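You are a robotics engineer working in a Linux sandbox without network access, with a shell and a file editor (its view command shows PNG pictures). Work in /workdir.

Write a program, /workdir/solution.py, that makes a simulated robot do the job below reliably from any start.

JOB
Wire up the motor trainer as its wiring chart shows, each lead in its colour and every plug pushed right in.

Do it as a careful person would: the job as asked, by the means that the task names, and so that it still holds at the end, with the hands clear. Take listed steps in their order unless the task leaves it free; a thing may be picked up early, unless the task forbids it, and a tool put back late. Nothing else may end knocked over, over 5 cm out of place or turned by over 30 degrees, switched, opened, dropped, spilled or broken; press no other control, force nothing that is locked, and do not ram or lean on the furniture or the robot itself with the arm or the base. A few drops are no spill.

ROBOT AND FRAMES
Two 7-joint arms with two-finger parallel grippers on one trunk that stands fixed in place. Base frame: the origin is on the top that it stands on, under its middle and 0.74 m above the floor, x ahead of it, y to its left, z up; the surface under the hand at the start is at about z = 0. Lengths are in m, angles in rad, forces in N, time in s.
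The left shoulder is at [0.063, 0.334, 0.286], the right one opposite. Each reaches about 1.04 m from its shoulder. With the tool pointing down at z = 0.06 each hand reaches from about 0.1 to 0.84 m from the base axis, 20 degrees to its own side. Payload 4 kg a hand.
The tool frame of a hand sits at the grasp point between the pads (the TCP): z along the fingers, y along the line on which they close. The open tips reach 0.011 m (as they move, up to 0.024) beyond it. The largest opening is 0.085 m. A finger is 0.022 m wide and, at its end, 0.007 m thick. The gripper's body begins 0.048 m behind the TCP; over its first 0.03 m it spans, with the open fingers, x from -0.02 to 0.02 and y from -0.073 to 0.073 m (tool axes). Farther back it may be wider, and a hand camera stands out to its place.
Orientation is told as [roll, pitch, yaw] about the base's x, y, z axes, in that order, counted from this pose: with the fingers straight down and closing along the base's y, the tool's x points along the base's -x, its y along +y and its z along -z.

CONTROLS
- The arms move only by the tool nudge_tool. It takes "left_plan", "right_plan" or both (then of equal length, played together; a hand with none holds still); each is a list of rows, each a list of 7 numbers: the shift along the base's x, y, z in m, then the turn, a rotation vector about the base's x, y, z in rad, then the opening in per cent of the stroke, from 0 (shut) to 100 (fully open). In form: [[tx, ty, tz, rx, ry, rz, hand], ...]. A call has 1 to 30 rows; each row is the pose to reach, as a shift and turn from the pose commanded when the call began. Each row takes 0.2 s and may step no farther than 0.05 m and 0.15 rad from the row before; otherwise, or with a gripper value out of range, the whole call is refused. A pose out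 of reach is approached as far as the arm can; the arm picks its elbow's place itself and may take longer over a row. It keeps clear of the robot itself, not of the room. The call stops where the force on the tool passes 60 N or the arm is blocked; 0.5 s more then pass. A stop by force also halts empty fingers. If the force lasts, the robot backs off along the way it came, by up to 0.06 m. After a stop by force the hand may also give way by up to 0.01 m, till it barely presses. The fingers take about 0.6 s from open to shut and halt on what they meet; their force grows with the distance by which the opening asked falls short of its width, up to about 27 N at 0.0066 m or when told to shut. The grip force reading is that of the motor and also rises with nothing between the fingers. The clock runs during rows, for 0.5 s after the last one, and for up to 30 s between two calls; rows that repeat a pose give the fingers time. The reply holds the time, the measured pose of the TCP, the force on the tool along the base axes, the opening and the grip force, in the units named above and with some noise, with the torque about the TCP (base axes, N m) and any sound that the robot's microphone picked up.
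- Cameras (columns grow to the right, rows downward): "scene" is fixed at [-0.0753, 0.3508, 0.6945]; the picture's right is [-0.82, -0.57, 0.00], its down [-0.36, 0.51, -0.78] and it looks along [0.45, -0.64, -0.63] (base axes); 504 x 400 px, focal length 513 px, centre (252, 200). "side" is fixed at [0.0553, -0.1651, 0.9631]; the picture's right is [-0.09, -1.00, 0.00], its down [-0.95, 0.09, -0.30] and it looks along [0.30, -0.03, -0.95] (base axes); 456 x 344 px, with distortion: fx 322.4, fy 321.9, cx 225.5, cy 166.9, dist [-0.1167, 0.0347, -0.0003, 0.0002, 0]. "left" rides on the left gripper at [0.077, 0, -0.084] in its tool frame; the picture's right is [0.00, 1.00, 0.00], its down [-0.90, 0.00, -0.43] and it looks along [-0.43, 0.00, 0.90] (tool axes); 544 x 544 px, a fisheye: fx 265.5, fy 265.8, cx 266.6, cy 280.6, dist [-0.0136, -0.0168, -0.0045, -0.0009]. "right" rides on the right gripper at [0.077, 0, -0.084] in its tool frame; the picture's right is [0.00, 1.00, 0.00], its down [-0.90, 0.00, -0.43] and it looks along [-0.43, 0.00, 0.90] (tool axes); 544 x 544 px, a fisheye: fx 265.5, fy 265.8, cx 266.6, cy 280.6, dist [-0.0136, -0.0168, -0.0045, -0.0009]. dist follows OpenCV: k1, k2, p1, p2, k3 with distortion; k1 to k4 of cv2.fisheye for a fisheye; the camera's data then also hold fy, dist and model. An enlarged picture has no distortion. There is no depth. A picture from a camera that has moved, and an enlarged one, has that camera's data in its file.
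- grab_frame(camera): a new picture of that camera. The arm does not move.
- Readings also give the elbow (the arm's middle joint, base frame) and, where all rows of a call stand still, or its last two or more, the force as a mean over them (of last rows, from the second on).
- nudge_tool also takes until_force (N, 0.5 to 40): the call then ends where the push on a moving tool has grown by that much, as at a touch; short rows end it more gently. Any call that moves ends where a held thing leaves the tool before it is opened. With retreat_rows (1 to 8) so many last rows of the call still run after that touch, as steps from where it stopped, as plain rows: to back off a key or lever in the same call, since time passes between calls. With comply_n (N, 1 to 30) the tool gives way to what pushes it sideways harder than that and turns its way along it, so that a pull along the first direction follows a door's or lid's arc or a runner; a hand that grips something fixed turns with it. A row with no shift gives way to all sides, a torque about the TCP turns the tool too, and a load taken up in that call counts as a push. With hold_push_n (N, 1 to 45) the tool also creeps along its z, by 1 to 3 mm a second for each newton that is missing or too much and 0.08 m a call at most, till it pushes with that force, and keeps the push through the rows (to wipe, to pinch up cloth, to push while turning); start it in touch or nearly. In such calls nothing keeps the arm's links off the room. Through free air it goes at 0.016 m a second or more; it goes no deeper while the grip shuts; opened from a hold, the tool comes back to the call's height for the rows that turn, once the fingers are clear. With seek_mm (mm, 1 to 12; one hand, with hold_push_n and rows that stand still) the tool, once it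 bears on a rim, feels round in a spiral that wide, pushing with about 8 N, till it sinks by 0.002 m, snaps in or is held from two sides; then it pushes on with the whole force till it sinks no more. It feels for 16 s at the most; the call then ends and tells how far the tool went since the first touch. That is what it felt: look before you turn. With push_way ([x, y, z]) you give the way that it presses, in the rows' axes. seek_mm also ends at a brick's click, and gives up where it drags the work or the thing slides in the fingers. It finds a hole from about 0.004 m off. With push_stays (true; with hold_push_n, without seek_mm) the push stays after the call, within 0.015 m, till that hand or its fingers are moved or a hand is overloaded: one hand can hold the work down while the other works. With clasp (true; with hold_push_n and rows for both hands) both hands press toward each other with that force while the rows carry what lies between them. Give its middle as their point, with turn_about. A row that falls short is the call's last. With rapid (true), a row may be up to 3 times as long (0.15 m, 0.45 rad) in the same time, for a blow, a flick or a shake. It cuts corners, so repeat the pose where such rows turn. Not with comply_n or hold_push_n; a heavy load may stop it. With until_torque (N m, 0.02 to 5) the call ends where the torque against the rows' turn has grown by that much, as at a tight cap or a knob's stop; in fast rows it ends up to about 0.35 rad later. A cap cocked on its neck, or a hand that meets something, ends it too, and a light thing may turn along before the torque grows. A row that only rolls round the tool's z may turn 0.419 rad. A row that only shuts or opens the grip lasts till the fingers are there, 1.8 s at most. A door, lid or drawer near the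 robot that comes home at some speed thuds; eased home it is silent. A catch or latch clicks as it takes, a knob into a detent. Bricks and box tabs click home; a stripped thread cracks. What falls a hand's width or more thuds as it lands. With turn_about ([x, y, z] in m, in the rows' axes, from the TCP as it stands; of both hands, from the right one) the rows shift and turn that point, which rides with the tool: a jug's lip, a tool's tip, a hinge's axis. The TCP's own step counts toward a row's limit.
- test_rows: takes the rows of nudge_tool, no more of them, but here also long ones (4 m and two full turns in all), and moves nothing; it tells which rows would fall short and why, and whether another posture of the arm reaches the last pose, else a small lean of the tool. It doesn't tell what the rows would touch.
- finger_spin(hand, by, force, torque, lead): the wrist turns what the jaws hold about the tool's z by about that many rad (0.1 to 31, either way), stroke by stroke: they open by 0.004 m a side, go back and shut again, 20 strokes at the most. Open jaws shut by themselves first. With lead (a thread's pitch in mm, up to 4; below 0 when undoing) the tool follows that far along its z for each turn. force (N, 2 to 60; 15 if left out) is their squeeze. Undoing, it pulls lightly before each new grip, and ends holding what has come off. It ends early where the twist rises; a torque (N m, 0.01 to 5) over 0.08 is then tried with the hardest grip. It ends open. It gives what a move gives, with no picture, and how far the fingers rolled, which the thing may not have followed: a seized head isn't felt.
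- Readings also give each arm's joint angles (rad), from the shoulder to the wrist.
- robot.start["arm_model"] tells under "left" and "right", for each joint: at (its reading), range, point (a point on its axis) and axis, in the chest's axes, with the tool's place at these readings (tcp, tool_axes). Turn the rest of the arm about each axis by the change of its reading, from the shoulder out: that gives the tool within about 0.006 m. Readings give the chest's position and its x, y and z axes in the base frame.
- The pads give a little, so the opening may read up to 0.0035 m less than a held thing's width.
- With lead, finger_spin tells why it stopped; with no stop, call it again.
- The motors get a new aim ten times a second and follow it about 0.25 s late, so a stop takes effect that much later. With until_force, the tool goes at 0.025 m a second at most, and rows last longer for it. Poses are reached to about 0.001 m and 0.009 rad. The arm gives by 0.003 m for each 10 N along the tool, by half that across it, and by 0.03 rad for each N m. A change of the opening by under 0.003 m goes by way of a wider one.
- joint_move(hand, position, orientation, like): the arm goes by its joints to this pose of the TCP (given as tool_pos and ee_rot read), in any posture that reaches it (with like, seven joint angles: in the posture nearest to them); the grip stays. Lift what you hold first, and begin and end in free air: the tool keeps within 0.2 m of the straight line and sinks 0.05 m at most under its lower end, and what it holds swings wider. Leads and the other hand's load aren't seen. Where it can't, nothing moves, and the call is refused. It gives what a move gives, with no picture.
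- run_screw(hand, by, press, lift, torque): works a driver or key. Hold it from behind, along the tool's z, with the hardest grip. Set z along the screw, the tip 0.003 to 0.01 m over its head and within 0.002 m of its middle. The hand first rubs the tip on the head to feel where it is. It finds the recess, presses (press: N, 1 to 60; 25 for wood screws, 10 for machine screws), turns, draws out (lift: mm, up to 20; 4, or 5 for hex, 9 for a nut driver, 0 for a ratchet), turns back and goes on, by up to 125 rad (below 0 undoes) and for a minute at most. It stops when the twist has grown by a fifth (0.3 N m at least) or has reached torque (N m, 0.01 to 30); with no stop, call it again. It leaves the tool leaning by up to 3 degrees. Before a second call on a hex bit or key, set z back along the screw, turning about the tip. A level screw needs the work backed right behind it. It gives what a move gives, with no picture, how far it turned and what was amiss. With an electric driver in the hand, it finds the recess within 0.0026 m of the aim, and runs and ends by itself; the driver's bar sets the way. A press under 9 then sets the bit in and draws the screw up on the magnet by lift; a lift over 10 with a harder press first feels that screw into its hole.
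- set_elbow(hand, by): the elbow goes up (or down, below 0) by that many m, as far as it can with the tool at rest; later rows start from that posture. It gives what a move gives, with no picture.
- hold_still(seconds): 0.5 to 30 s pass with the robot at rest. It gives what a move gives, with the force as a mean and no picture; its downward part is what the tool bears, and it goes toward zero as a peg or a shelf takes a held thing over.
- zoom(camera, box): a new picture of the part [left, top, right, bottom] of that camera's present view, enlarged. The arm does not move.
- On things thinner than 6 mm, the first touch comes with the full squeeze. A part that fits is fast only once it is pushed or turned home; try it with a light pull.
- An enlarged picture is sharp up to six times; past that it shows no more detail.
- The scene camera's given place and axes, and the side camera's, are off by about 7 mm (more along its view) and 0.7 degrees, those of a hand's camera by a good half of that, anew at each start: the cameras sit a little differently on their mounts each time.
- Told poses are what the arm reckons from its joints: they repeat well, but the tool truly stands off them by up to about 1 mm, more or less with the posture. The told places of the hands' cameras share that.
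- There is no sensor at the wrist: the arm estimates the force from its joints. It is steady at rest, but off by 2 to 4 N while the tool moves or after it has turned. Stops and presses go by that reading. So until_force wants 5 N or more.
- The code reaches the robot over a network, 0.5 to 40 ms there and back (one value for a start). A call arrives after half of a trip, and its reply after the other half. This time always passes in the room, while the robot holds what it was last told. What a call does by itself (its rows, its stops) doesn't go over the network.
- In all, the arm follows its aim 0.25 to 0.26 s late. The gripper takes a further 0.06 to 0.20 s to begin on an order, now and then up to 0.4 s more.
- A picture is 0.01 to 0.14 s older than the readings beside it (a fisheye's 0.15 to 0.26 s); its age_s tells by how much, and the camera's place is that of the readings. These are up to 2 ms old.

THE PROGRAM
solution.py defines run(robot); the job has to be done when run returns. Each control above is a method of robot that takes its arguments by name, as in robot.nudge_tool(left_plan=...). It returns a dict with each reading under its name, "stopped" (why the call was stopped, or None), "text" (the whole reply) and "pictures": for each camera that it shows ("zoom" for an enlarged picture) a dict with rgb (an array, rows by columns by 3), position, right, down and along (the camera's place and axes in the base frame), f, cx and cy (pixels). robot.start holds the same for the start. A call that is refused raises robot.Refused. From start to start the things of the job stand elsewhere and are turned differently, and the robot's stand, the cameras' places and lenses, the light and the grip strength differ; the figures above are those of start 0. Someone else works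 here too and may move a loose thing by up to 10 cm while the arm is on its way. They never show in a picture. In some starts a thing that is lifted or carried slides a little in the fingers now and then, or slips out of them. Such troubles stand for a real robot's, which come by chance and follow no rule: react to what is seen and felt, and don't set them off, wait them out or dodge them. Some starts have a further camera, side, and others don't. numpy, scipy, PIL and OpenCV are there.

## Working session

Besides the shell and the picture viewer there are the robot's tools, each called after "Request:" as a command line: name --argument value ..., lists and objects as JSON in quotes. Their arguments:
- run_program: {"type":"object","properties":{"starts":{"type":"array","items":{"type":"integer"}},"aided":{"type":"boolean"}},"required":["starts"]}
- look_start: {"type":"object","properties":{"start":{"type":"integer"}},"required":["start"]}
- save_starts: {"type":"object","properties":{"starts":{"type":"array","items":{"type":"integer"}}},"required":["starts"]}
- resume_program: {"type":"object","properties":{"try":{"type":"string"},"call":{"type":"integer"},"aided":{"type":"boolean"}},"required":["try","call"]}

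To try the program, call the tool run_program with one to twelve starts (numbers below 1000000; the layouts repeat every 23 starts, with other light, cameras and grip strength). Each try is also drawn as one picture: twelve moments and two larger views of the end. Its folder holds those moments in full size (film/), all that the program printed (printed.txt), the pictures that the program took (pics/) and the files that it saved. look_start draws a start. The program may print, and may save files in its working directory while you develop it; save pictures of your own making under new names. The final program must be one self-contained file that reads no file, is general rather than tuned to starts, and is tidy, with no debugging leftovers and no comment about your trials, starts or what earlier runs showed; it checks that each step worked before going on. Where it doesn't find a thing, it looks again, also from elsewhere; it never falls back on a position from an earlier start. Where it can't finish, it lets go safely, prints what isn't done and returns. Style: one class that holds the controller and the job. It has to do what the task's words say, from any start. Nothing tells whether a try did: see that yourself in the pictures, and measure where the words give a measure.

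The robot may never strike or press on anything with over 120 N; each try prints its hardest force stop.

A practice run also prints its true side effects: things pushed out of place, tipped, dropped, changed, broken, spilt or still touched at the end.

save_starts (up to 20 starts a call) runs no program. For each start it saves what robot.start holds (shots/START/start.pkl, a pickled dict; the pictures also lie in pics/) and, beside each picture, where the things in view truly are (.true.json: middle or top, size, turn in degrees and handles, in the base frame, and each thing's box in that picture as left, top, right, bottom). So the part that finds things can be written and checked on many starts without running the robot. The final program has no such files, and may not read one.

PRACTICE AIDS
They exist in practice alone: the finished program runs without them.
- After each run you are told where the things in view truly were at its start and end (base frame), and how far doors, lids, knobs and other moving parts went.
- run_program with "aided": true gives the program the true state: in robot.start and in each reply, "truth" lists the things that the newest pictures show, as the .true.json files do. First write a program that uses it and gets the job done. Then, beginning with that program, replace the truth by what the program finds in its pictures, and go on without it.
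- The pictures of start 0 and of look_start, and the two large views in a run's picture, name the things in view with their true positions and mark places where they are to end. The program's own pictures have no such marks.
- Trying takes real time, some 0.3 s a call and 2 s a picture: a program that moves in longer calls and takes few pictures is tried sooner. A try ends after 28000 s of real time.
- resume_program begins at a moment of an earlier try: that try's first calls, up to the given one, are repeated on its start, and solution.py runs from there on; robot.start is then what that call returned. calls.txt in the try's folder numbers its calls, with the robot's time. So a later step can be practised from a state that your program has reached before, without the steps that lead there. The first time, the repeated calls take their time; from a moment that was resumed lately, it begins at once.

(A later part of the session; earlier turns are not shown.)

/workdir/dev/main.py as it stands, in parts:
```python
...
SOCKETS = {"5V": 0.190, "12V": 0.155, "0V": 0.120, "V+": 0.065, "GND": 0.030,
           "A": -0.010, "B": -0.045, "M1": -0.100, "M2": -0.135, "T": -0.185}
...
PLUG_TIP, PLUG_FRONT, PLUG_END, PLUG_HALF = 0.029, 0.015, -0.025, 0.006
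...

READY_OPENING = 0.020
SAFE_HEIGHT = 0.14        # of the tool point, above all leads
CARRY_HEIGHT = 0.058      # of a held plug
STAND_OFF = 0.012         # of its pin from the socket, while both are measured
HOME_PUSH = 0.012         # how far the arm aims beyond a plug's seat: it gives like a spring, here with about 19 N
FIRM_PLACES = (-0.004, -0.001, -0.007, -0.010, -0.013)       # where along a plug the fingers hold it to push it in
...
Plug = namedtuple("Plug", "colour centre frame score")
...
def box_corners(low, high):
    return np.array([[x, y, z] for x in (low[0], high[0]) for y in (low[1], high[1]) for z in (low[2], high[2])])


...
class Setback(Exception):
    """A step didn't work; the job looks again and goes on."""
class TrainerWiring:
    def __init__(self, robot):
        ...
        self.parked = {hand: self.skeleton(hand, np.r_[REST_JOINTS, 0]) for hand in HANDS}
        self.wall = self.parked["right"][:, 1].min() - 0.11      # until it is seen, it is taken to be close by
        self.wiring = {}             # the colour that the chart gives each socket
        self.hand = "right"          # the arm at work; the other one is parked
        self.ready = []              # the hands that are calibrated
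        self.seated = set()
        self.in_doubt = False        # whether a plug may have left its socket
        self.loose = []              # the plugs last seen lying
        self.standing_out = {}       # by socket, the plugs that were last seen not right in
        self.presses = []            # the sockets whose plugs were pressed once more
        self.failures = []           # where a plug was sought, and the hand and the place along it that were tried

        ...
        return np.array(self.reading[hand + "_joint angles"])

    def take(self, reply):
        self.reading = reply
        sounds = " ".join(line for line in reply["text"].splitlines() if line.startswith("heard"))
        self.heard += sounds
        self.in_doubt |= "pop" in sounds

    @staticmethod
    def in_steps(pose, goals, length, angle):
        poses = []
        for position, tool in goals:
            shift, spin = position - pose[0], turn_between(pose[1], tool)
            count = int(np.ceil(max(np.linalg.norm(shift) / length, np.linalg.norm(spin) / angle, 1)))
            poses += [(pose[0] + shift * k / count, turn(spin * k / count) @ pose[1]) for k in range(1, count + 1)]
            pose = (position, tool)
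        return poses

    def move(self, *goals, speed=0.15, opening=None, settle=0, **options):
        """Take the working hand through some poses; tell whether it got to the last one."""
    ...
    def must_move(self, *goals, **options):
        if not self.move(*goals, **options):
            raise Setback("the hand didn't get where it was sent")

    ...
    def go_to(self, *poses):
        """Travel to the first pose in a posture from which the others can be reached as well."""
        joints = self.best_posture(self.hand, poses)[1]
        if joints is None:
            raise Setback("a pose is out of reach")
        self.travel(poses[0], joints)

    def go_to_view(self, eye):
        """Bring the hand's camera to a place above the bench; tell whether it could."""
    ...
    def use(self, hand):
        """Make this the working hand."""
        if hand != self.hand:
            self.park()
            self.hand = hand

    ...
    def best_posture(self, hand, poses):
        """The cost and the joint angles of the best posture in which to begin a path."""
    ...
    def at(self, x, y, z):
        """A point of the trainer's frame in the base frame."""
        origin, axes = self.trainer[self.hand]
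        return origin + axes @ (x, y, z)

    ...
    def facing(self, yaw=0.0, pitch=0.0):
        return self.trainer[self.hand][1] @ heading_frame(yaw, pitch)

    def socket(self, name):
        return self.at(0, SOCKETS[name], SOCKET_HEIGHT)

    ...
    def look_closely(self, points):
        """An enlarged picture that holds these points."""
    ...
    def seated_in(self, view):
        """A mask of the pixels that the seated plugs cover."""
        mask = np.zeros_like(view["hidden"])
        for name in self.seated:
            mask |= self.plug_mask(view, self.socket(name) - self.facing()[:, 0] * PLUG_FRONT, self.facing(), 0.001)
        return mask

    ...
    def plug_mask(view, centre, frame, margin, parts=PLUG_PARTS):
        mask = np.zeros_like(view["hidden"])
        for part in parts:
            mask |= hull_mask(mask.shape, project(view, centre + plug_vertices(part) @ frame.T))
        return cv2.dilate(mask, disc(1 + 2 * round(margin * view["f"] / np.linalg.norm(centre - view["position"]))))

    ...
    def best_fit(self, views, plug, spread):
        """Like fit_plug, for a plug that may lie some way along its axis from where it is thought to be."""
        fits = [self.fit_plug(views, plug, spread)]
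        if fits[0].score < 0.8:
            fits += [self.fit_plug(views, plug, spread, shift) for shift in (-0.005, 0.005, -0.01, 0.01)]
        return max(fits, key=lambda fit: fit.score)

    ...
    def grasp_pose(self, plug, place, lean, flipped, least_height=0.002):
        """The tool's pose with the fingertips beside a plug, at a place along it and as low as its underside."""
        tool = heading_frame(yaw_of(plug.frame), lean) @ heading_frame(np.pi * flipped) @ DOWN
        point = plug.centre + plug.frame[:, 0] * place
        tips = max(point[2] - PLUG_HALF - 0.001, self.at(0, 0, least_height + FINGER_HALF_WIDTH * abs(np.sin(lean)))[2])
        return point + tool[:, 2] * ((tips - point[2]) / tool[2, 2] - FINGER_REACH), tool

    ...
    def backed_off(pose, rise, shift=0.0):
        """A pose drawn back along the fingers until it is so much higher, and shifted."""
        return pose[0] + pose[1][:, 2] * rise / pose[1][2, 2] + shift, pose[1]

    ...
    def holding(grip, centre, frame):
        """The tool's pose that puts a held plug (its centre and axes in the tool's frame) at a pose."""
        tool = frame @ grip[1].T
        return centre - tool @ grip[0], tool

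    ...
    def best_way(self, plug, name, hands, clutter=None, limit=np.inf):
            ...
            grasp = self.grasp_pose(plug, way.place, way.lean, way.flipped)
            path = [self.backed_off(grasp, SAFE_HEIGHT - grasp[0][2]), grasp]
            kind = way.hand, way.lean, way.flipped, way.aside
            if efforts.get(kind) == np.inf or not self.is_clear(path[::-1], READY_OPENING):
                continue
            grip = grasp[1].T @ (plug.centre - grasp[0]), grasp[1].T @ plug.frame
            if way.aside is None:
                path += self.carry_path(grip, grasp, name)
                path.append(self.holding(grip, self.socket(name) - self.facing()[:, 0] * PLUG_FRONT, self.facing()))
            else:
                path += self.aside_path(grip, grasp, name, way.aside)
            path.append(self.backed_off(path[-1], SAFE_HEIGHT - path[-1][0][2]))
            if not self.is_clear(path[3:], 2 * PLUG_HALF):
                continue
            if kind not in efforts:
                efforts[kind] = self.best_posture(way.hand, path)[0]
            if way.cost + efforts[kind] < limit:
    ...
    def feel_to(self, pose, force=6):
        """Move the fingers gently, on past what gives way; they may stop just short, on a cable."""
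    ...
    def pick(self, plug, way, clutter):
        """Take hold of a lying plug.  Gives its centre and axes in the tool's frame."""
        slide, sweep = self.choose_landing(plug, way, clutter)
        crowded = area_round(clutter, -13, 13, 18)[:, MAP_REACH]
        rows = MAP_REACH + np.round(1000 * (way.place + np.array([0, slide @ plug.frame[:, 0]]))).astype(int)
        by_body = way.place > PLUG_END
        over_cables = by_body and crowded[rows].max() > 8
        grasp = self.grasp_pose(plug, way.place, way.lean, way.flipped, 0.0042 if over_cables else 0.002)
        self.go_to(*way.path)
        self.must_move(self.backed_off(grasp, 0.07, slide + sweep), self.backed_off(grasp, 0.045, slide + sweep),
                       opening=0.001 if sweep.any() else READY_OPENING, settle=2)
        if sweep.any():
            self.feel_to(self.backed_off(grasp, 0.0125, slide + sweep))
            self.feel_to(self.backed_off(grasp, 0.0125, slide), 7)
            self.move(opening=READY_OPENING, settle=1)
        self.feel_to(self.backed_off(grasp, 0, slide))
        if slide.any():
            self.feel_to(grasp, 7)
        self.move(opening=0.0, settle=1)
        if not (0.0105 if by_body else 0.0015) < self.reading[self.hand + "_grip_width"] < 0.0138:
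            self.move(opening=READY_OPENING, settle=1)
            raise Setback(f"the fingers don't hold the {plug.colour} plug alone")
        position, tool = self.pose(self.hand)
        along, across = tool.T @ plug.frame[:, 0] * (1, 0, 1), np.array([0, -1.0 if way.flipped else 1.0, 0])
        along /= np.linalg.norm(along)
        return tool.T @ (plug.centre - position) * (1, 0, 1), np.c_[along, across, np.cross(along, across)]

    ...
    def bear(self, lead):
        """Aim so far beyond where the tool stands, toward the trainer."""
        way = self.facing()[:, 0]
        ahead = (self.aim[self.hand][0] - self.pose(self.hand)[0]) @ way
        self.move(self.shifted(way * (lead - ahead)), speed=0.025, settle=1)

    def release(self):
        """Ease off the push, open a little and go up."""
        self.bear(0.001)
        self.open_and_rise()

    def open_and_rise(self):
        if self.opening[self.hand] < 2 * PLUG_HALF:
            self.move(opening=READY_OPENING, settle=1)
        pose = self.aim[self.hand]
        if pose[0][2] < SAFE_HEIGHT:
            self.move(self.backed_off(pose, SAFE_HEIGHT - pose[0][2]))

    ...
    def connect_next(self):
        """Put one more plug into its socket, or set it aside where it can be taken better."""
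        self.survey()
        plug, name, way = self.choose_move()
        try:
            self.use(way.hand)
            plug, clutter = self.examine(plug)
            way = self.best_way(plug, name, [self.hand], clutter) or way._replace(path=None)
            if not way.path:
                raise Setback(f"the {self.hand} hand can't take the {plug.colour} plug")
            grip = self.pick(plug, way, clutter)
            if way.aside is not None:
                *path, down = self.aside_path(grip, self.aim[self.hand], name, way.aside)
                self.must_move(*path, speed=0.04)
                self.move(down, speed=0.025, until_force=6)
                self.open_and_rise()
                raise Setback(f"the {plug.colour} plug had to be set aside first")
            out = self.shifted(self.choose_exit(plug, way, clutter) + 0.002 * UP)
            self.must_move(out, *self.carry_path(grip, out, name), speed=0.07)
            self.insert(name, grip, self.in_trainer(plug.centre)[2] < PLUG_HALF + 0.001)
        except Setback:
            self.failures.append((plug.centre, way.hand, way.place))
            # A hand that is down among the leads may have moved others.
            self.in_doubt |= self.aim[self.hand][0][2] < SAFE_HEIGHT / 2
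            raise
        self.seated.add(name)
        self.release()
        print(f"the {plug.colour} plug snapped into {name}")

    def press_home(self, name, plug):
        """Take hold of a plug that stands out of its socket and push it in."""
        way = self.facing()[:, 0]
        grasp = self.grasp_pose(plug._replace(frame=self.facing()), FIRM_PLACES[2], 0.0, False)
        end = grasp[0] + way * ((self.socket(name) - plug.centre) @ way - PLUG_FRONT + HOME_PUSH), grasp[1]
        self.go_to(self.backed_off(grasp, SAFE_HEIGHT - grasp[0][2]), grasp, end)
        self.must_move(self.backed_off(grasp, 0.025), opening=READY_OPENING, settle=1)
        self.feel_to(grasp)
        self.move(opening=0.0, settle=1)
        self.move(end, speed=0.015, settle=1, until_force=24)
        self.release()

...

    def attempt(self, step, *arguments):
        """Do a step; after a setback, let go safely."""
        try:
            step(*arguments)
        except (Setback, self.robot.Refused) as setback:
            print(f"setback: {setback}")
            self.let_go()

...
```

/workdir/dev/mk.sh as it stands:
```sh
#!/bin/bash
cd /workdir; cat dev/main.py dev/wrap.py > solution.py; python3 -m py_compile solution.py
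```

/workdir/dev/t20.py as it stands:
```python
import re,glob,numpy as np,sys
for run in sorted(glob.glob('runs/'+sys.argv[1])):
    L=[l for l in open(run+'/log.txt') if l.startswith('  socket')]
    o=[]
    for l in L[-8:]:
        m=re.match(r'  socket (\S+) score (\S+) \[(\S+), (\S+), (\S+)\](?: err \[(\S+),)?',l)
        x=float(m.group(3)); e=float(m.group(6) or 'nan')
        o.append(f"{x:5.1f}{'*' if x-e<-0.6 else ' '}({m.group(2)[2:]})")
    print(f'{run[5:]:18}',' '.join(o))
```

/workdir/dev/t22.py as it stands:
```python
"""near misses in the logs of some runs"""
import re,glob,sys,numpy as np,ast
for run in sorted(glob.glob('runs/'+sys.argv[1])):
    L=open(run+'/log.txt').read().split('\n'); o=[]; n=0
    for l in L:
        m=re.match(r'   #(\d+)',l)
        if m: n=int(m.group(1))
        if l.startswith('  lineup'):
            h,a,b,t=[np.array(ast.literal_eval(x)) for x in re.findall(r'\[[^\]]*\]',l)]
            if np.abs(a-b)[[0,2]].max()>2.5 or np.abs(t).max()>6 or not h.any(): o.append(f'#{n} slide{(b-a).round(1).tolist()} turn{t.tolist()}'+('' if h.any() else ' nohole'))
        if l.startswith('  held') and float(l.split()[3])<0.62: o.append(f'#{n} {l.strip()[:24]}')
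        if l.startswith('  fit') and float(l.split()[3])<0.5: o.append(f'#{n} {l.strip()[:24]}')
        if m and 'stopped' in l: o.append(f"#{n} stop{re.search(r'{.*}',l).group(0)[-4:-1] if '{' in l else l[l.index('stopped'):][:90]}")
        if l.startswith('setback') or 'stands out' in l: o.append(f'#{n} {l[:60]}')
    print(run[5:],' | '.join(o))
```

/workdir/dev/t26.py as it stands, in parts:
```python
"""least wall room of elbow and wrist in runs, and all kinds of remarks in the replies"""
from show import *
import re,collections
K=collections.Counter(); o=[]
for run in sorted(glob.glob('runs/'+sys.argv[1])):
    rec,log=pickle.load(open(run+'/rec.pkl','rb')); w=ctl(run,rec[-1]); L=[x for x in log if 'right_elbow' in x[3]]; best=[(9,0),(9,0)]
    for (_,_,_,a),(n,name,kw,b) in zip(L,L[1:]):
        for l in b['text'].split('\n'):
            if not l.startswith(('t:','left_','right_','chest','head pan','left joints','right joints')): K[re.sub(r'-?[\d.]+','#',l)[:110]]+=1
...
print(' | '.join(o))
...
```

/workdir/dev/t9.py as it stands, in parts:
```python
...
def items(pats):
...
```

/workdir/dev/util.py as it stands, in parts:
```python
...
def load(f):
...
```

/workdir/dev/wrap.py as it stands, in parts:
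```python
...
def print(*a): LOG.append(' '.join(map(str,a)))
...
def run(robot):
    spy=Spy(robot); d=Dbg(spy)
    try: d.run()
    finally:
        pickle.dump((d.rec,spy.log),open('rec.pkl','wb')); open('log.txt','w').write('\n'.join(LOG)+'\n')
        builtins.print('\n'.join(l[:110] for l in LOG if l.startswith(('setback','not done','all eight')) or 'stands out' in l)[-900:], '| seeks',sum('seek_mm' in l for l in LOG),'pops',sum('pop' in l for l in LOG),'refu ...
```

View /workdir/v/a.png

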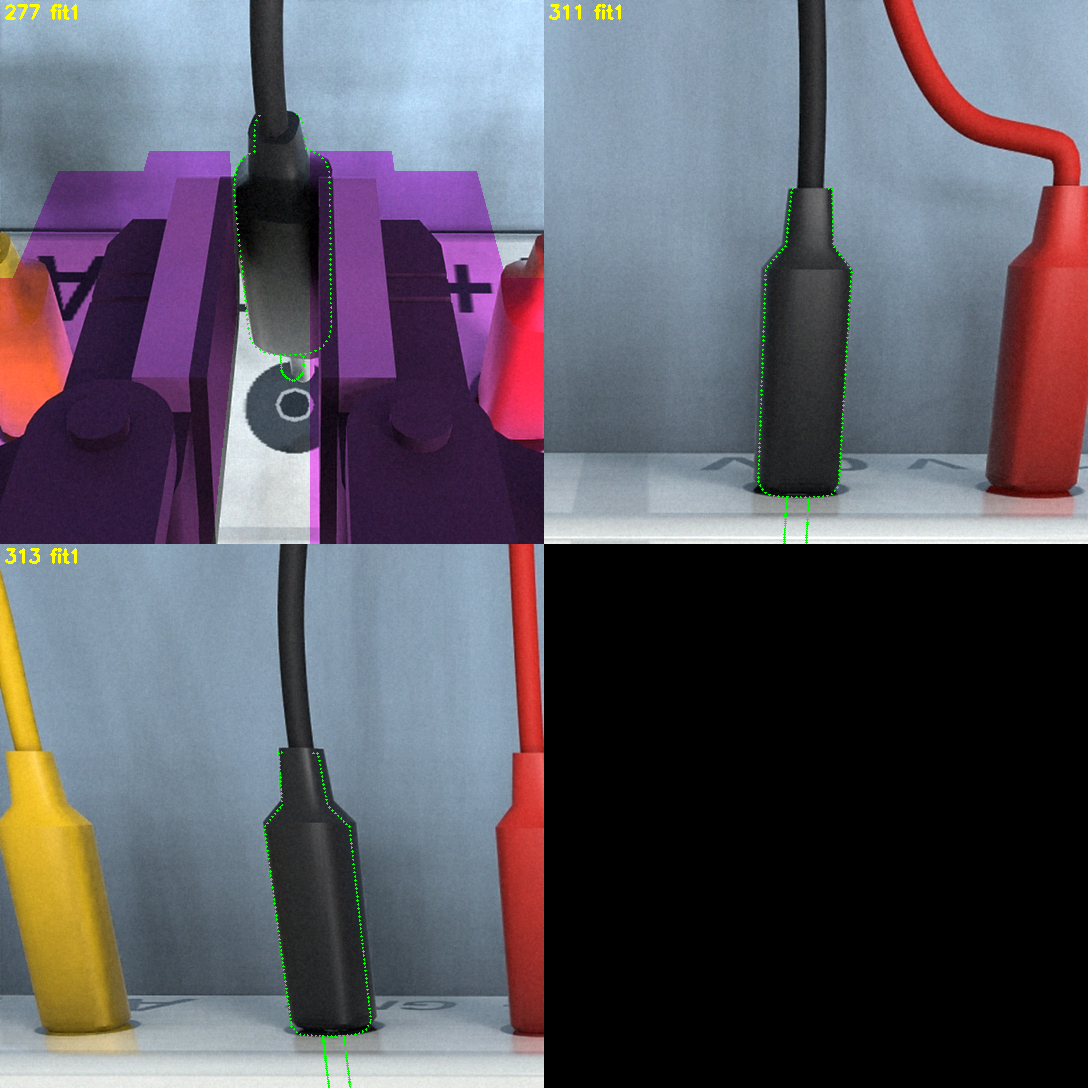

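```bash
cd /workdir; cp dev/main.py dev/main_023.py; cat > dev/edit24.py <<'E'
s=open('dev/main_023.py').read()
def rep(a,b):
    global s
    assert s.count(a)==1,(s.count(a),a)
    s=s.replace(a,b)
rep('''READY_OPENING = 0.020
''','''READY_OPENING = 0.020
HOLD_WIDTHS = (0.0105, 0.0138)     # the opening reads between these with a plug's body, and nothing else, in the fingers
''')
rep('''        self.standing_out = {}       # by socket, the plugs that were last seen not right in
''','''        self.slipped = set()         # the sockets whose plugs left the fingers while they were pushed in
        self.standing_out = {}       # by socket, how far the plugs stand out that were last seen not right in
''')
rep('''        if not (0.0105 if by_body else 0.0015) < self.reading[self.hand + "_grip_width"] < 0.0138:''',
'''        if not (HOLD_WIDTHS[0] if by_body else 0.0015) < self.reading[self.hand + "_grip_width"] < HOLD_WIDTHS[1]:''')
rep('''    def release(self):
        """Ease off the push, open a little and go up."""
        self.bear(0.001)
''','''    def release(self, name):
        """Ease off the push on a socket's plug, open a little and go up."""
        self.bear(0.001)
        if self.reading[self.hand + "_grip_width"] < HOLD_WIDTHS[0]:
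            self.slipped.add(name)
''')
rep('''        self.seated.add(name)
        self.release()
''','''        self.seated.add(name)
        self.release(name)
''')
a=s.index('    def press_home(self'); b=s.index('    def attempt(self')
s=s[:a]+'''    def plug_in(self, name, out=0.0):
        """A socket's plug as it sits when it stands out by so much."""
        square = self.facing()
        return Plug(self.wiring[name], self.socket(name) - square[:, 0] * (PLUG_FRONT + out), square, 0)

    def press_path(self, name, out):
        """Down to a plug that stands out of its socket, and on toward the trainer."""
        position, tool = grasp = self.grasp_pose(self.plug_in(name, out), FIRM_PLACES[2], 0.0, False)
        return (self.backed_off(grasp, SAFE_HEIGHT - position[2]), grasp,
                (position + self.facing()[:, 0] * (out + HOME_PUSH), tool))

    def press_home(self, name, out):
        """Take hold of a plug in its socket, with the hand that reaches it well, and push it right in."""
        path = self.press_path(name, out)
        self.use(min(self.ready, key=lambda hand: self.best_posture(hand, path)[0] + 2 * (hand != self.hand)))
        above, grasp, end = self.press_path(name, out)
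        self.go_to(above, grasp, end)
        self.must_move(self.backed_off(grasp, 0.025), opening=READY_OPENING, settle=1)
        self.feel_to(grasp)
        self.move(opening=0.0, settle=1)
        if not HOLD_WIDTHS[0] < self.reading[self.hand + "_grip_width"] < HOLD_WIDTHS[1]:
            self.open_and_rise()
            raise Setback(f"the fingers don't hold the plug in {name} alone")
        self.move(end, speed=0.015, settle=1, until_force=24)
        self.release(name)

    def look_at_socket(self, name):
        """How far a socket's plug stands out and how well it is seen; None if no plug of the right colour is in it."""
        home = self.plug_in(name)
        view = self.look_closely(home.centre + box_corners((-0.04, -0.015, 0), (0.02, 0.015, 0)) @ home.frame.T)
        plug = self.best_fit([view], home, (0.005, 0.0007, 0.0007, 0.03, 0.04))
        stray = (plug.centre - home.centre) @ home.frame
        if plug.score > 0.4 and abs(stray[1]) < 0.002 and -0.014 < stray[0] < 0.003:
            return -stray[0], plug.score
        return None

    def inspect(self):
        """See which plugs are in their sockets; press home those that stand out, and once those that may do so.

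        A sight that contradicts what was believed is checked from the next place.
        """
        self.standing_out, suspects = {}, {}
        for side in (1, -1):
            names = [name for name in self.wiring if side * SOCKETS[name] > 0]
            middle = np.mean([SOCKETS[name] for name in names])
            for x, y in ((-0.04, middle), (-0.05, middle - side * 0.08), (-0.09, middle + side * 0.05)):
                if not names or not self.go_to_view(self.at(x, y, 0.25)):
                    continue
                sights = {}
                for name in list(names):
                    believed = name in self.seated
                    self.seated.discard(name)
                    sight = self.look_at_socket(name)
                    if sight:
                        self.seated.add(name)
                        sights[name] = sight
                    if believed == (name in self.seated):
                        names.remove(name)
                outs = [out for out, _ in sights.values()]
                for name, (out, score) in sights.items():
                    if out > min(np.median(outs) + 0.0007, 0.0012):
                        self.standing_out[name] = out
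                    elif name not in self.presses and (name in self.slipped or score < 0.65 or out > min(outs) + 0.0005):
                        suspects[name] = out
        self.in_doubt = False
        for name, out in {**suspects, **self.standing_out}.items():
            if name in self.seated and self.presses.count(name) < 3:
                print(f"the {self.wiring[name]} plug in {name} gets another push")
                self.presses.append(name)
                self.in_doubt = True
                self.press_home(name, max(out, 0.0))

'''+s[b:]
rep('''            mask |= self.plug_mask(view, self.socket(name) - self.facing()[:, 0] * PLUG_FRONT, self.facing(), 0.001)''',
'''            mask |= self.plug_mask(view, self.plug_in(name).centre, self.facing(), 0.001)''')
rep('''                path.append(self.holding(grip, self.socket(name) - self.facing()[:, 0] * PLUG_FRONT, self.facing()))''',
'''                path.append(self.holding(grip, self.plug_in(name).centre, self.facing()))''')
# plug_in belongs with the trainer's geometry
a=s.index('    def plug_in(self'); b=s.index('    def press_path(self'); blk=s[a:b]; s=s[:a]+s[b:]
rep('''    @staticmethod
    def seated_box(name):''', blk+'''    @staticmethod
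    def seated_box(name):''')
open('dev/main.py','w').write(s)
E
python dev/edit24.py; awk 'length>120{print NR": "$0}' dev/main.py; sed -i "s/or 'stands out' in l/or 'another push' in l/" dev/wrap.py dev/t22.py; cat dev/mk.sh; cat dev/fault.py
```

```text
52: HOLD_WIDTHS = (0.0105, 0.0138)     # the opening reads between these with a plug's body, and nothing else, in the fingers
1287:                     elif name not in self.presses and (name in self.slipped or score < 0.65 or out > min(outs) + 0.0005):
#!/bin/bash
cd /workdir; cat dev/main.py dev/wrap.py > solution.py; python3 -m py_compile solution.py

# ======================= fault injection (development only)
class Faulty(Dbg):
    count=0; carried=0
    def insert(s,name,grip,known):
        s.count+=1
        if s.count in (2,5):      # leave it partly in, and believe it seated
            hole,grip=s.line_up(name,grip,known); sq=s.facing()
            s.move(s.holding(grip,hole-sq[:,0]*(PLUG_TIP+0.004),sq),speed=0.05,settle=1)
            s.move(s.shifted(sq[:,0]*(0.013 if s.count==2 else 0.017)),speed=0.015,until_force=16); print('  FAULT partly in',name,f3(s.depth(grip,hole))); return
        if s.count==4:            # lose it before the socket
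            print('  FAULT lost before',name); s.move(opening=0.02,settle=2); s.move(opening=0.0,settle=2)
        super().insert(name,grip,known)
    def must_move(s,*goals,**kw):
        if kw.get('speed')==0.07:
            s.carried+=1
            if s.carried==8:
                print('  FAULT lost on the way'); super().must_move(*goals[:4],**kw); s.move(opening=0.02,settle=2); s.move(opening=0.0,settle=2); goals=goals[4:]
        super().must_move(*goals,**kw)
Dbg=Faulty
```

```bash
cd /workdir; python - <<'E'
s=open('dev/main.py').read()
a='''HOLD_WIDTHS = (0.0105, 0.0138)     # the opening reads between these with a plug's body, and nothing else, in the fingers'''
assert a in s
s=s.replace(a,'''HOLD_WIDTHS = (0.0105, 0.0138)     # the opening reads between these when the fingers hold a plug's body alone''')
a='''                    if out > min(np.median(outs) + 0.0007, 0.0012):
                        self.standing_out[name] = out
                    elif name not in self.presses and (name in self.slipped or score < 0.65 or out > min(outs) + 0.0005):
'''
assert a in s
s=s.replace(a,'''                    unsure = name in self.slipped or score < 0.65 or out > min(outs) + 0.0005
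                    if out > min(np.median(outs) + 0.0007, 0.0012):
                        self.standing_out[name] = out
                    elif unsure and name not in self.presses:
''')
open('dev/main.py','w').write(s)
open('dev/pressall.py','w').write('''
class PressAll(Dbg):
    def inspect(s):
        if len(s.seated)==8: s.slipped|=set(s.wiring)
        super().inspect()
Dbg=PressAll
''')
E
awk 'length>120{print NR": "$0}' dev/main.py; cat dev/main.py dev/wrap.py dev/pressall.py > solution.py; python -m py_compile solution.py; python - <<'E'
import json,glob
for k in range(23):
    for f in glob.glob(f'/workdir/shots/{k}/pics/*.true.json')+glob.glob(f'/workdir/shots/{k}/*.true.json'):
        T=json.load(open(f)); T=T if isinstance(T,list) else T.get('things',T)
        t=[x for x in T if 'turntable' in x['name']]
        if t: c=t[0]['centre']; print(k,round(c[0]+0.07,3),round(c[1]-0.379,3),end=' | '); break
E
```

```text
0 0.445 -0.145 | 1 0.395 -0.095 | 2 0.345 -0.145 | 3 0.395 -0.145 | 4 0.395 -0.095 | 5 0.395 -0.095 | 6 0.445 -0.095 | 7 0.445 -0.145 | 9 0.395 -0.095 | 10 0.395 -0.195 | 11 0.345 -0.095 | 12 0.395 -0.095 | 13 0.395 -0.095 | 14 0.395 -0.095 | 15 0.395 -0.095 | 16 0.395 -0.095 | 17 0.445 -0.095 | 18 0.395 -0.095 | 19 0.445 -0.145 | 20 0.395 -0.145 | 21 0.395 -0.145 | 
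```

Request:
run_program --starts '[0,2,10,11,17,298529]' --aided true

```text
start 0: the program ran to its end; ended at 459 s after 327 calls; force stops 0; side effects: none; picture: runs/024_start0/film.png
truly, at the start (base frame, m): black lead middle [0.266, 0.006, 0.003]; black plug middle [0.357, 0.05, 0.006], turned -80.0 degrees; black plug middle [0.366, -0.004, 0.006], turned -80.0 degrees; red lead middle [0.251, -0.13, 0.004]; red plug middle [0.327, -0.063, 0.006], turned -64.0 degrees; red plug middle [0.35, -0.113, 0.006], turned -65.0 degrees; blue lead middle [0.286, -0.188, 0.004]; blue plug middle [0.386, -0.175, 0.006], turned -97.0 degrees; blue plug middle [0.378, -0.229, 0.006], turned -100.0 degrees; yellow lead middle [0.292, -0.409, 0.003]; yellow plug middle [0.367, -0.341, 0.006], turned -63.0 degrees; yellow plug middle [0.391, -0.389, 0.006], turned -63.0 degrees; blue upper arm middle [0.348, 0.267, 0.131], turned to 43.0 degrees (shut 30.0, open 120.0); training arm turntable middle [0.375, 0.234, 0.079], turned to 40.0 degrees (shut -60.0, open 60.0); green forearm middle [0.317, 0.304, 0.163], turned to -96.0 degrees (shut -105.0, open 20.0); wiring chart middle [0.647, -0.145, 0.133], turned -90.0 degrees
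truly, at the end (base frame, m): black lead middle [0.337, -0.07, 0.023]; black plug middle [0.432, -0.025, 0.036], turned -90.0 degrees; black plug middle [0.432, -0.115, 0.036], turned -90.0 degrees; red lead middle [0.356, -0.072, 0.023]; red plug middle [0.432, 0.01, 0.036], turned -90.0 degrees; red plug middle [0.432, -0.08, 0.036], turned -90.0 degrees; blue lead middle [0.351, -0.184, 0.02]; blue plug middle [0.432, -0.19, 0.036], turned -90.0 degrees; blue plug middle [0.432, -0.245, 0.036], turned -90.0 degrees; yellow lead middle [0.34, -0.217, 0.021]; yellow plug middle [0.432, -0.155, 0.036], turned -90.0 degrees; yellow plug middle [0.432, -0.28, 0.036], turned -90.0 degrees
truly, parts that move: blue upper arm turns from 30 (shut) to 120 (open) degrees: 43 at the start, 43 to 43 on the way, 43 at the end; training arm turntable turns from -60 (shut) to 60 (open) degrees: 40 at the start, 40 to 40 on the way, 40 at the end; green forearm turns from -105 (shut) to 20 (open) degrees: -96 at the start, -96 to -96 on the way, -96 at the end; orange claw turns from -80 (shut) to 80 (open) degrees: 45 at the start, 45 to 45 on the way, 45 at the end
the red plug in 12V gets another push
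the black plug in 0V gets another push
the red plug in V+ gets another push
the black plug in GND gets another push
the yellow plug in A gets another push
the blue plug in B gets another push
the blue plug in M1 gets another push
the yellow plug in M2 gets another push
all eight plugs are in | seeks 0 pops 0 refused 0 leant 0

start 2: the program ran to its end; ended at 483 s after 321 calls; force stops 0; side effects: none; picture: runs/024_start2/film.png
truly, at the start (base frame, m): black lead middle [0.138, 0.041, 0.003]; black plug middle [0.231, 0.08, 0.006], turned -83.0 degrees; black plug middle [0.237, 0.026, 0.006], turned -83.0 degrees; red lead middle [0.134, -0.112, 0.003]; red plug middle [0.222, -0.067, 0.006], turned -74.0 degrees; red plug middle [0.232, -0.1, 0.006], turned -71.0 degrees; blue lead middle [0.151, -0.182, 0.003]; blue plug middle [0.249, -0.167, 0.006], turned -94.0 degrees; blue plug middle [0.245, -0.217, 0.006], turned -98.0 degrees; yellow lead middle [0.195, -0.313, 0.003]; yellow plug middle [0.295, -0.315, 0.006], turned -107.0 degrees; yellow plug middle [0.28, -0.367, 0.006], turned -107.0 degrees; wiring chart middle [0.54, -0.02, 0.133], turned -89.0 degrees; training arm turntable middle [0.275, 0.234, 0.079], turned to 40.0 degrees (shut -60.0, open 60.0)
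truly, at the end (base frame, m): black lead middle [0.238, -0.07, 0.021]; black plug middle [0.332, -0.025, 0.036], turned -90.0 degrees; black plug middle [0.332, -0.115, 0.036], turned -90.0 degrees; red lead middle [0.238, -0.035, 0.019]; red plug middle [0.332, 0.01, 0.036], turned -90.0 degrees; red plug middle [0.332, -0.08, 0.036], turned -90.0 degrees; blue lead middle [0.237, -0.218, 0.019]; blue plug middle [0.332, -0.19, 0.036], turned -90.0 degrees; blue plug middle [0.332, -0.245, 0.036], turned -90.0 degrees; yellow lead middle [0.24, -0.217, 0.023]; yellow plug middle [0.332, -0.155, 0.036], turned -90.0 degrees; yellow plug middle [0.332, -0.28, 0.036], turned -90.0 degrees
truly, parts that move: training arm turntable turns from -60 (shut) to 60 (open) degrees: 40 at the start, 40 to 40 on the way, 40 at the end; blue upper arm turns from 30 (shut) to 120 (open) degrees: 43 at the start, 43 to 43 on the way, 43 at the end; green forearm turns from -105 (shut) to 20 (open) degrees: -96 at the start, -96 to -96 on the way, -96 at the end; orange claw turns from -80 (shut) to 80 (open) degrees: 45 at the start, 45 to 45 on the way, 45 at the end
the red plug in 12V gets another push
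the black plug in 0V gets another push
the red plug in V+ gets another push
the black plug in GND gets another push
the yellow plug in A gets another push
the blue plug in B gets another push
the blue plug in M1 gets another push
the yellow plug in M2 gets another push
all eight plugs are in | seeks 0 pops 0 refused 0 leant 0

start 10: the program ran to its end; ended at 513 s after 329 calls; force stops 0; side effects: none; picture: runs/024_start10/film.png
truly, at the start (base frame, m): black lead middle [0.233, 0.003, 0.003]; black plug middle [0.334, -0.005, 0.006], turned -110.0 degrees; black plug middle [0.315, -0.056, 0.006], turned -110.0 degrees; red lead middle [0.189, -0.178, 0.003]; red plug middle [0.267, -0.115, 0.006], turned -66.0 degrees; red plug middle [0.288, -0.164, 0.006], turned -66.0 degrees; blue lead middle [0.251, -0.28, 0.003]; blue plug middle [0.344, -0.242, 0.006], turned -83.0 degrees; blue plug middle [0.35, -0.296, 0.006], turned -83.0 degrees; yellow lead middle [0.221, -0.404, 0.003]; yellow plug middle [0.304, -0.347, 0.006], turned -71.0 degrees; yellow plug middle [0.322, -0.398, 0.006], turned -71.0 degrees; wiring chart middle [0.594, -0.199, 0.133], turned -92.0 degrees; blue upper arm middle [0.298, 0.217, 0.131], turned to 43.0 degrees (shut 30.0, open 120.0); training arm turntable middle [0.325, 0.184, 0.079], turned to 40.0 degrees (shut -60.0, open 60.0); green forearm middle [0.267, 0.254, 0.163], turned to -96.0 degrees (shut -105.0, open 20.0)
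truly, at the end (base frame, m): black lead middle [0.288, -0.12, 0.021]; black plug middle [0.382, -0.075, 0.036], turned -90.0 degrees; black plug middle [0.382, -0.165, 0.036], turned -90.0 degrees; red lead middle [0.288, -0.085, 0.019]; red plug middle [0.382, -0.04, 0.036], turned -90.0 degrees; red plug middle [0.382, -0.13, 0.036], turned -90.0 degrees; blue lead middle [0.287, -0.267, 0.019]; blue plug middle [0.382, -0.24, 0.036], turned -90.0 degrees; blue plug middle [0.382, -0.295, 0.036], turned -90.0 degrees; yellow lead middle [0.29, -0.267, 0.022]; yellow plug middle [0.382, -0.205, 0.036], turned -90.0 degrees; yellow plug middle [0.382, -0.33, 0.036], turned -90.0 degrees
truly, parts that move: blue upper arm turns from 30 (shut) to 120 (open) degrees: 43 at the start, 43 to 43 on the way, 43 at the end; training arm turntable turns from -60 (shut) to 60 (open) degrees: 40 at the start, 40 to 40 on the way, 40 at the end; green forearm turns from -105 (shut) to 20 (open) degrees: -96 at the start, -96 to -96 on the way, -96 at the end; orange claw turns from -80 (shut) to 80 (open) degrees: 45 at the start, 45 to 45 on the way, 45 at the end
the red plug in 12V gets another push
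the black plug in 0V gets another push
the red plug in V+ gets another push
the black plug in GND gets another push
the yellow plug in A gets another push
the blue plug in B gets another push
the blue plug in M1 gets another push
the yellow plug in M2 gets another push
all eight plugs are in | seeks 0 pops 0 refused 0 leant 0

start 11: the program ran to its end; ended at 478 s after 326 calls; force stops 0; side effects: none; picture: runs/024_start11/film.png
truly, at the start (base frame, m): black lead middle [0.194, 0.117, 0.003]; black plug middle [0.29, 0.144, 0.006], turned -90.0 degrees; black plug middle [0.29, 0.09, 0.006], turned -90.0 degrees; red lead middle [0.187, -0.004, 0.003]; red plug middle [0.282, -0.036, 0.006], turned -124.0 degrees; red plug middle [0.252, -0.081, 0.006], turned -124.0 degrees; blue lead middle [0.155, -0.16, 0.003]; blue plug middle [0.254, -0.139, 0.006], turned -94.0 degrees; blue plug middle [0.25, -0.193, 0.006], turned -94.0 degrees; yellow lead middle [0.177, -0.35, 0.003]; yellow plug middle [0.248, -0.278, 0.006], turned -60.0 degrees; yellow plug middle [0.275, -0.325, 0.006], turned -60.0 degrees; wiring chart middle [0.547, -0.095, 0.133], turned -90.0 degrees; training arm turntable middle [0.275, 0.284, 0.079], turned to 40.0 degrees (shut -60.0, open 60.0)
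truly, at the end (base frame, m): black lead middle [0.238, -0.02, 0.021]; black plug middle [0.332, 0.025, 0.036], turned -90.0 degrees; black plug middle [0.332, -0.065, 0.036], turned -90.0 degrees; red lead middle [0.238, 0.015, 0.019]; red plug middle [0.332, 0.06, 0.036], turned -90.0 degrees; red plug middle [0.332, -0.03, 0.036], turned -90.0 degrees; blue lead middle [0.237, -0.167, 0.019]; blue plug middle [0.332, -0.14, 0.036], turned -90.0 degrees; blue plug middle [0.332, -0.195, 0.036], turned -90.0 degrees; yellow lead middle [0.24, -0.167, 0.022]; yellow plug middle [0.332, -0.105, 0.036], turned -90.0 degrees; yellow plug middle [0.332, -0.23, 0.036], turned -90.0 degrees
truly, parts that move: training arm turntable turns from -60 (shut) to 60 (open) degrees: 40 at the start, 40 to 40 on the way, 40 at the end; blue upper arm turns from 30 (shut) to 120 (open) degrees: 43 at the start, 43 to 43 on the way, 43 at the end; green forearm turns from -105 (shut) to 20 (open) degrees: -96 at the start, -96 to -96 on the way, -96 at the end; orange claw turns from -80 (shut) to 80 (open) degrees: 45 at the start, 45 to 45 on the way, 45 at the end
the red plug in 12V gets another push
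the black plug in 0V gets another push
the red plug in V+ gets another push
the black plug in GND gets another push
the yellow plug in A gets another push
the blue plug in B gets another push
the blue plug in M1 gets another push
the yellow plug in M2 gets another push
all eight plugs are in | seeks 0 pops 0 refused 0 leant 0

start 17: the program ran to its end; ended at 493 s after 326 calls; force stops 0; side effects: none; picture: runs/024_start17/film.png
truly, at the start (base frame, m): black lead middle [0.242, 0.067, 0.003]; black plug middle [0.341, 0.084, 0.006], turned -96.0 degrees; black plug middle [0.335, 0.03, 0.006], turned -96.0 degrees; red lead middle [0.252, -0.063, 0.004]; red plug middle [0.344, -0.021, 0.006], turned -76.0 degrees; red plug middle [0.351, -0.074, 0.006], turned -82.0 degrees; blue lead middle [0.245, -0.128, 0.003]; blue plug middle [0.345, -0.121, 0.006], turned -101.0 degrees; blue plug middle [0.334, -0.174, 0.006], turned -101.0 degrees; yellow lead middle [0.292, -0.264, 0.003]; yellow plug middle [0.388, -0.293, 0.006], turned -122.0 degrees; yellow plug middle [0.36, -0.339, 0.006], turned -122.0 degrees; wiring chart middle [0.647, -0.095, 0.133], turned -90.0 degrees; training arm turntable middle [0.375, 0.284, 0.079], turned to 40.0 degrees (shut -60.0, open 60.0); blue upper arm middle [0.348, 0.317, 0.131], turned to 43.0 degrees (shut 30.0, open 120.0); green forearm middle [0.317, 0.354, 0.163], turned to -96.0 degrees (shut -105.0, open 20.0)
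truly, at the end (base frame, m): black lead middle [0.339, -0.01, 0.02]; black plug middle [0.432, 0.025, 0.036], turned -90.0 degrees; black plug middle [0.432, -0.065, 0.036], turned -90.0 degrees; red lead middle [0.34, 0.003, 0.019]; red plug middle [0.432, 0.06, 0.036], turned -90.0 degrees; red plug middle [0.432, -0.03, 0.036], turned -90.0 degrees; blue lead middle [0.337, -0.168, 0.019]; blue plug middle [0.432, -0.14, 0.036], turned -90.0 degrees; blue plug middle [0.432, -0.195, 0.036], turned -90.0 degrees; yellow lead middle [0.34, -0.167, 0.022]; yellow plug middle [0.432, -0.105, 0.036], turned -90.0 degrees; yellow plug middle [0.432, -0.23, 0.036], turned -90.0 degrees
truly, parts that move: training arm turntable turns from -60 (shut) to 60 (open) degrees: 40 at the start, 40 to 40 on the way, 40 at the end; blue upper arm turns from 30 (shut) to 120 (open) degrees: 43 at the start, 43 to 43 on the way, 43 at the end; green forearm turns from -105 (shut) to 20 (open) degrees: -96 at the start, -96 to -96 on the way, -96 at the end; orange claw turns from -80 (shut) to 80 (open) degrees: 45 at the start, 45 to 45 on the way, 45 at the end
the red plug in 12V gets another push
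the black plug in 0V gets another push
the red plug in V+ gets another push
the black plug in GND gets another push
the yellow plug in A gets another push
the blue plug in B gets another push
the blue plug in M1 gets another push
the yellow plug in M2 gets another push
all eight plugs are in | seeks 0 pops 0 refused 0 leant 0

start 298529: the program ran to its end; ended at 468 s after 325 calls; force stops 0; side effects: none; picture: runs/024_start298529/film.png
truly, at the start (base frame, m): black lead middle [0.251, 0.04, 0.003]; black plug middle [0.318, 0.115, 0.006], turned -57.0 degrees; black plug middle [0.347, 0.069, 0.006], turned -57.0 degrees; red lead middle [0.203, -0.014, 0.004]; red plug middle [0.298, 0.018, 0.006], turned -86.0 degrees; red plug middle [0.301, -0.036, 0.006], turned -87.0 degrees; blue lead middle [0.223, -0.085, 0.003]; blue plug middle [0.323, -0.094, 0.006], turned -111.0 degrees; blue plug middle [0.303, -0.145, 0.006], turned -111.0 degrees; yellow lead middle [0.19, -0.288, 0.003]; yellow plug middle [0.28, -0.244, 0.006], turned -79.0 degrees; yellow plug middle [0.29, -0.297, 0.006], turned -79.0 degrees; wiring chart middle [0.599, -0.099, 0.133], turned -90.0 degrees; blue upper arm middle [0.298, 0.317, 0.131], turned to 43.0 degrees (shut 30.0, open 120.0); training arm turntable middle [0.325, 0.284, 0.079], turned to 40.0 degrees (shut -60.0, open 60.0); green forearm middle [0.267, 0.354, 0.163], turned to -96.0 degrees (shut -105.0, open 20.0)
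truly, at the end (base frame, m): black lead middle [0.288, -0.02, 0.021]; black plug middle [0.382, 0.025, 0.036], turned -90.0 degrees; black plug middle [0.382, -0.065, 0.036], turned -90.0 degrees; red lead middle [0.288, 0.015, 0.019]; red plug middle [0.382, 0.06, 0.036], turned -90.0 degrees; red plug middle [0.382, -0.03, 0.036], turned -90.0 degrees; blue lead middle [0.287, -0.168, 0.019]; blue plug middle [0.382, -0.14, 0.036], turned -90.0 degrees; blue plug middle [0.382, -0.195, 0.036], turned -90.0 degrees; yellow lead middle [0.29, -0.167, 0.023]; yellow plug middle [0.382, -0.105, 0.036], turned -90.0 degrees; yellow plug middle [0.382, -0.23, 0.036], turned -90.0 degrees
truly, parts that move: blue upper arm turns from 30 (shut) to 120 (open) degrees: 43 at the start, 43 to 43 on the way, 43 at the end; training arm turntable turns from -60 (shut) to 60 (open) degrees: 40 at the start, 40 to 40 on the way, 40 at the end; green forearm turns from -105 (shut) to 20 (open) degrees: -96 at the start, -96 to -96 on the way, -96 at the end; orange claw turns from -80 (shut) to 80 (open) degrees: 45 at the start, 45 to 45 on the way, 45 at the end
the red plug in 12V gets another push
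the black plug in 0V gets another push
the red plug in V+ gets another push
the black plug in GND gets another push
the yellow plug in A gets another push
the blue plug in B gets another push
the blue plug in M1 gets another push
the yellow plug in M2 gets another push
all eight plugs are in | seeks 0 pops 0 refused 0 leant 0
```

```bash
cd /workdir; python dev/t26.py '024_*' 2>&1 | tail -5 | cut -c1-400; python dev/t20.py '024_*'; python - <<'E'
import re,glob,numpy as np,ast
for run in sorted(glob.glob('/workdir/runs/024_*')):
    L=open(run+'/log.txt').read().split('\n'); k=[i for i,l in enumerate(L) if 'another push' in l][0]
    F=np.array([ast.literal_eval(re.search(r' F (\[[^\]]*\])',l).group(1)) for l in L[k:] if "'until_force': 24" in l])
    hands=''.join(l.split()[2] for l in L[k:] if "'until_force': 24" in l)
    print(run[-10:],hands,'push',(-F[:,0]).round().astype(int).tolist(),'side max',np.abs(F[:,1]).max(),'up max',np.abs(F[:,2]).max())
E
bash dev/mk.sh; sed -n 5p dev/starts.txt
```

```text
0 e129#3 w96#222 | 10 e142#309 w103#224 | 11 e99#28 w134#3 | 17 e99#326 w104#221 | 2 e147#34 w168#216 | 298529 e95#28 w137#42
48 heard: snap
1 stopped in row # (right hand): the force on the tool changed by as much as was asked; the commanded pose now l
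024_start0           1.0*(95)   1.1*(97)   1.1*(97)   1.0*(95)   0.7*(89)   0.7*(97)   0.7*(97)   0.7*(97)
024_start10          0.7*(96)   0.9*(97)   1.0*(97)   0.8*(95)   0.8*(87)   0.9*(97)   0.7*(95)   0.7*(97)
024_start11          0.7*(90)   0.8*(97)   0.8*(97)   0.9*(92)   0.8*(87)   1.0*(95)   1.1*(95)   0.9*(97)
024_start17          0.8*(96)   0.9*(97)   1.0*(97)   0.9*(94)   1.1*(88)   1.2*(94)   1.2*(93)   1.2*(97)
024_start2           0.8 (76)   0.8 (64)   0.8 (97)   0.7 (95)   1.0 (89)   1.1 (78)   1.1 (92)   1.1 (83)
024_start298529      0.8 (88)   0.8 (93)   0.9 (97)   0.9 (91)   0.7 (88)   0.9 (77)   0.9 (92)   0.8 (97)
024_start0 rrrrrrrr push [19, 19, 19, 21, 19, 21, 20, 18] side max 2.1 up max 7.1
24_start10 rrrrrrrr push [20, 21, 2, 22, 23, 19, 20, 17] side max 4.8 up max 8.5
24_start11 llllllll push [19, 19, 19, 19, 16, 16, 13, 17] side max 5.9 up max 5.8
24_start17 rrrrrrrr push [19, 19, 20, 19, 17, 16, 19, 17] side max 5.6 up max 8.2
024_start2 llllllll push [19, 20, 16, 16, 13, 13, 14, 16] side max 7.0 up max 8.0
tart298529 llllllll push [17, 18, 18, 18, 17, 16, 16, 16] side max 6.4 up max 6.7
[141100, 473261, 479813, 463797, 269820, 120153, 947100, 226688, 468514, 731520, 245767, 75482]
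```

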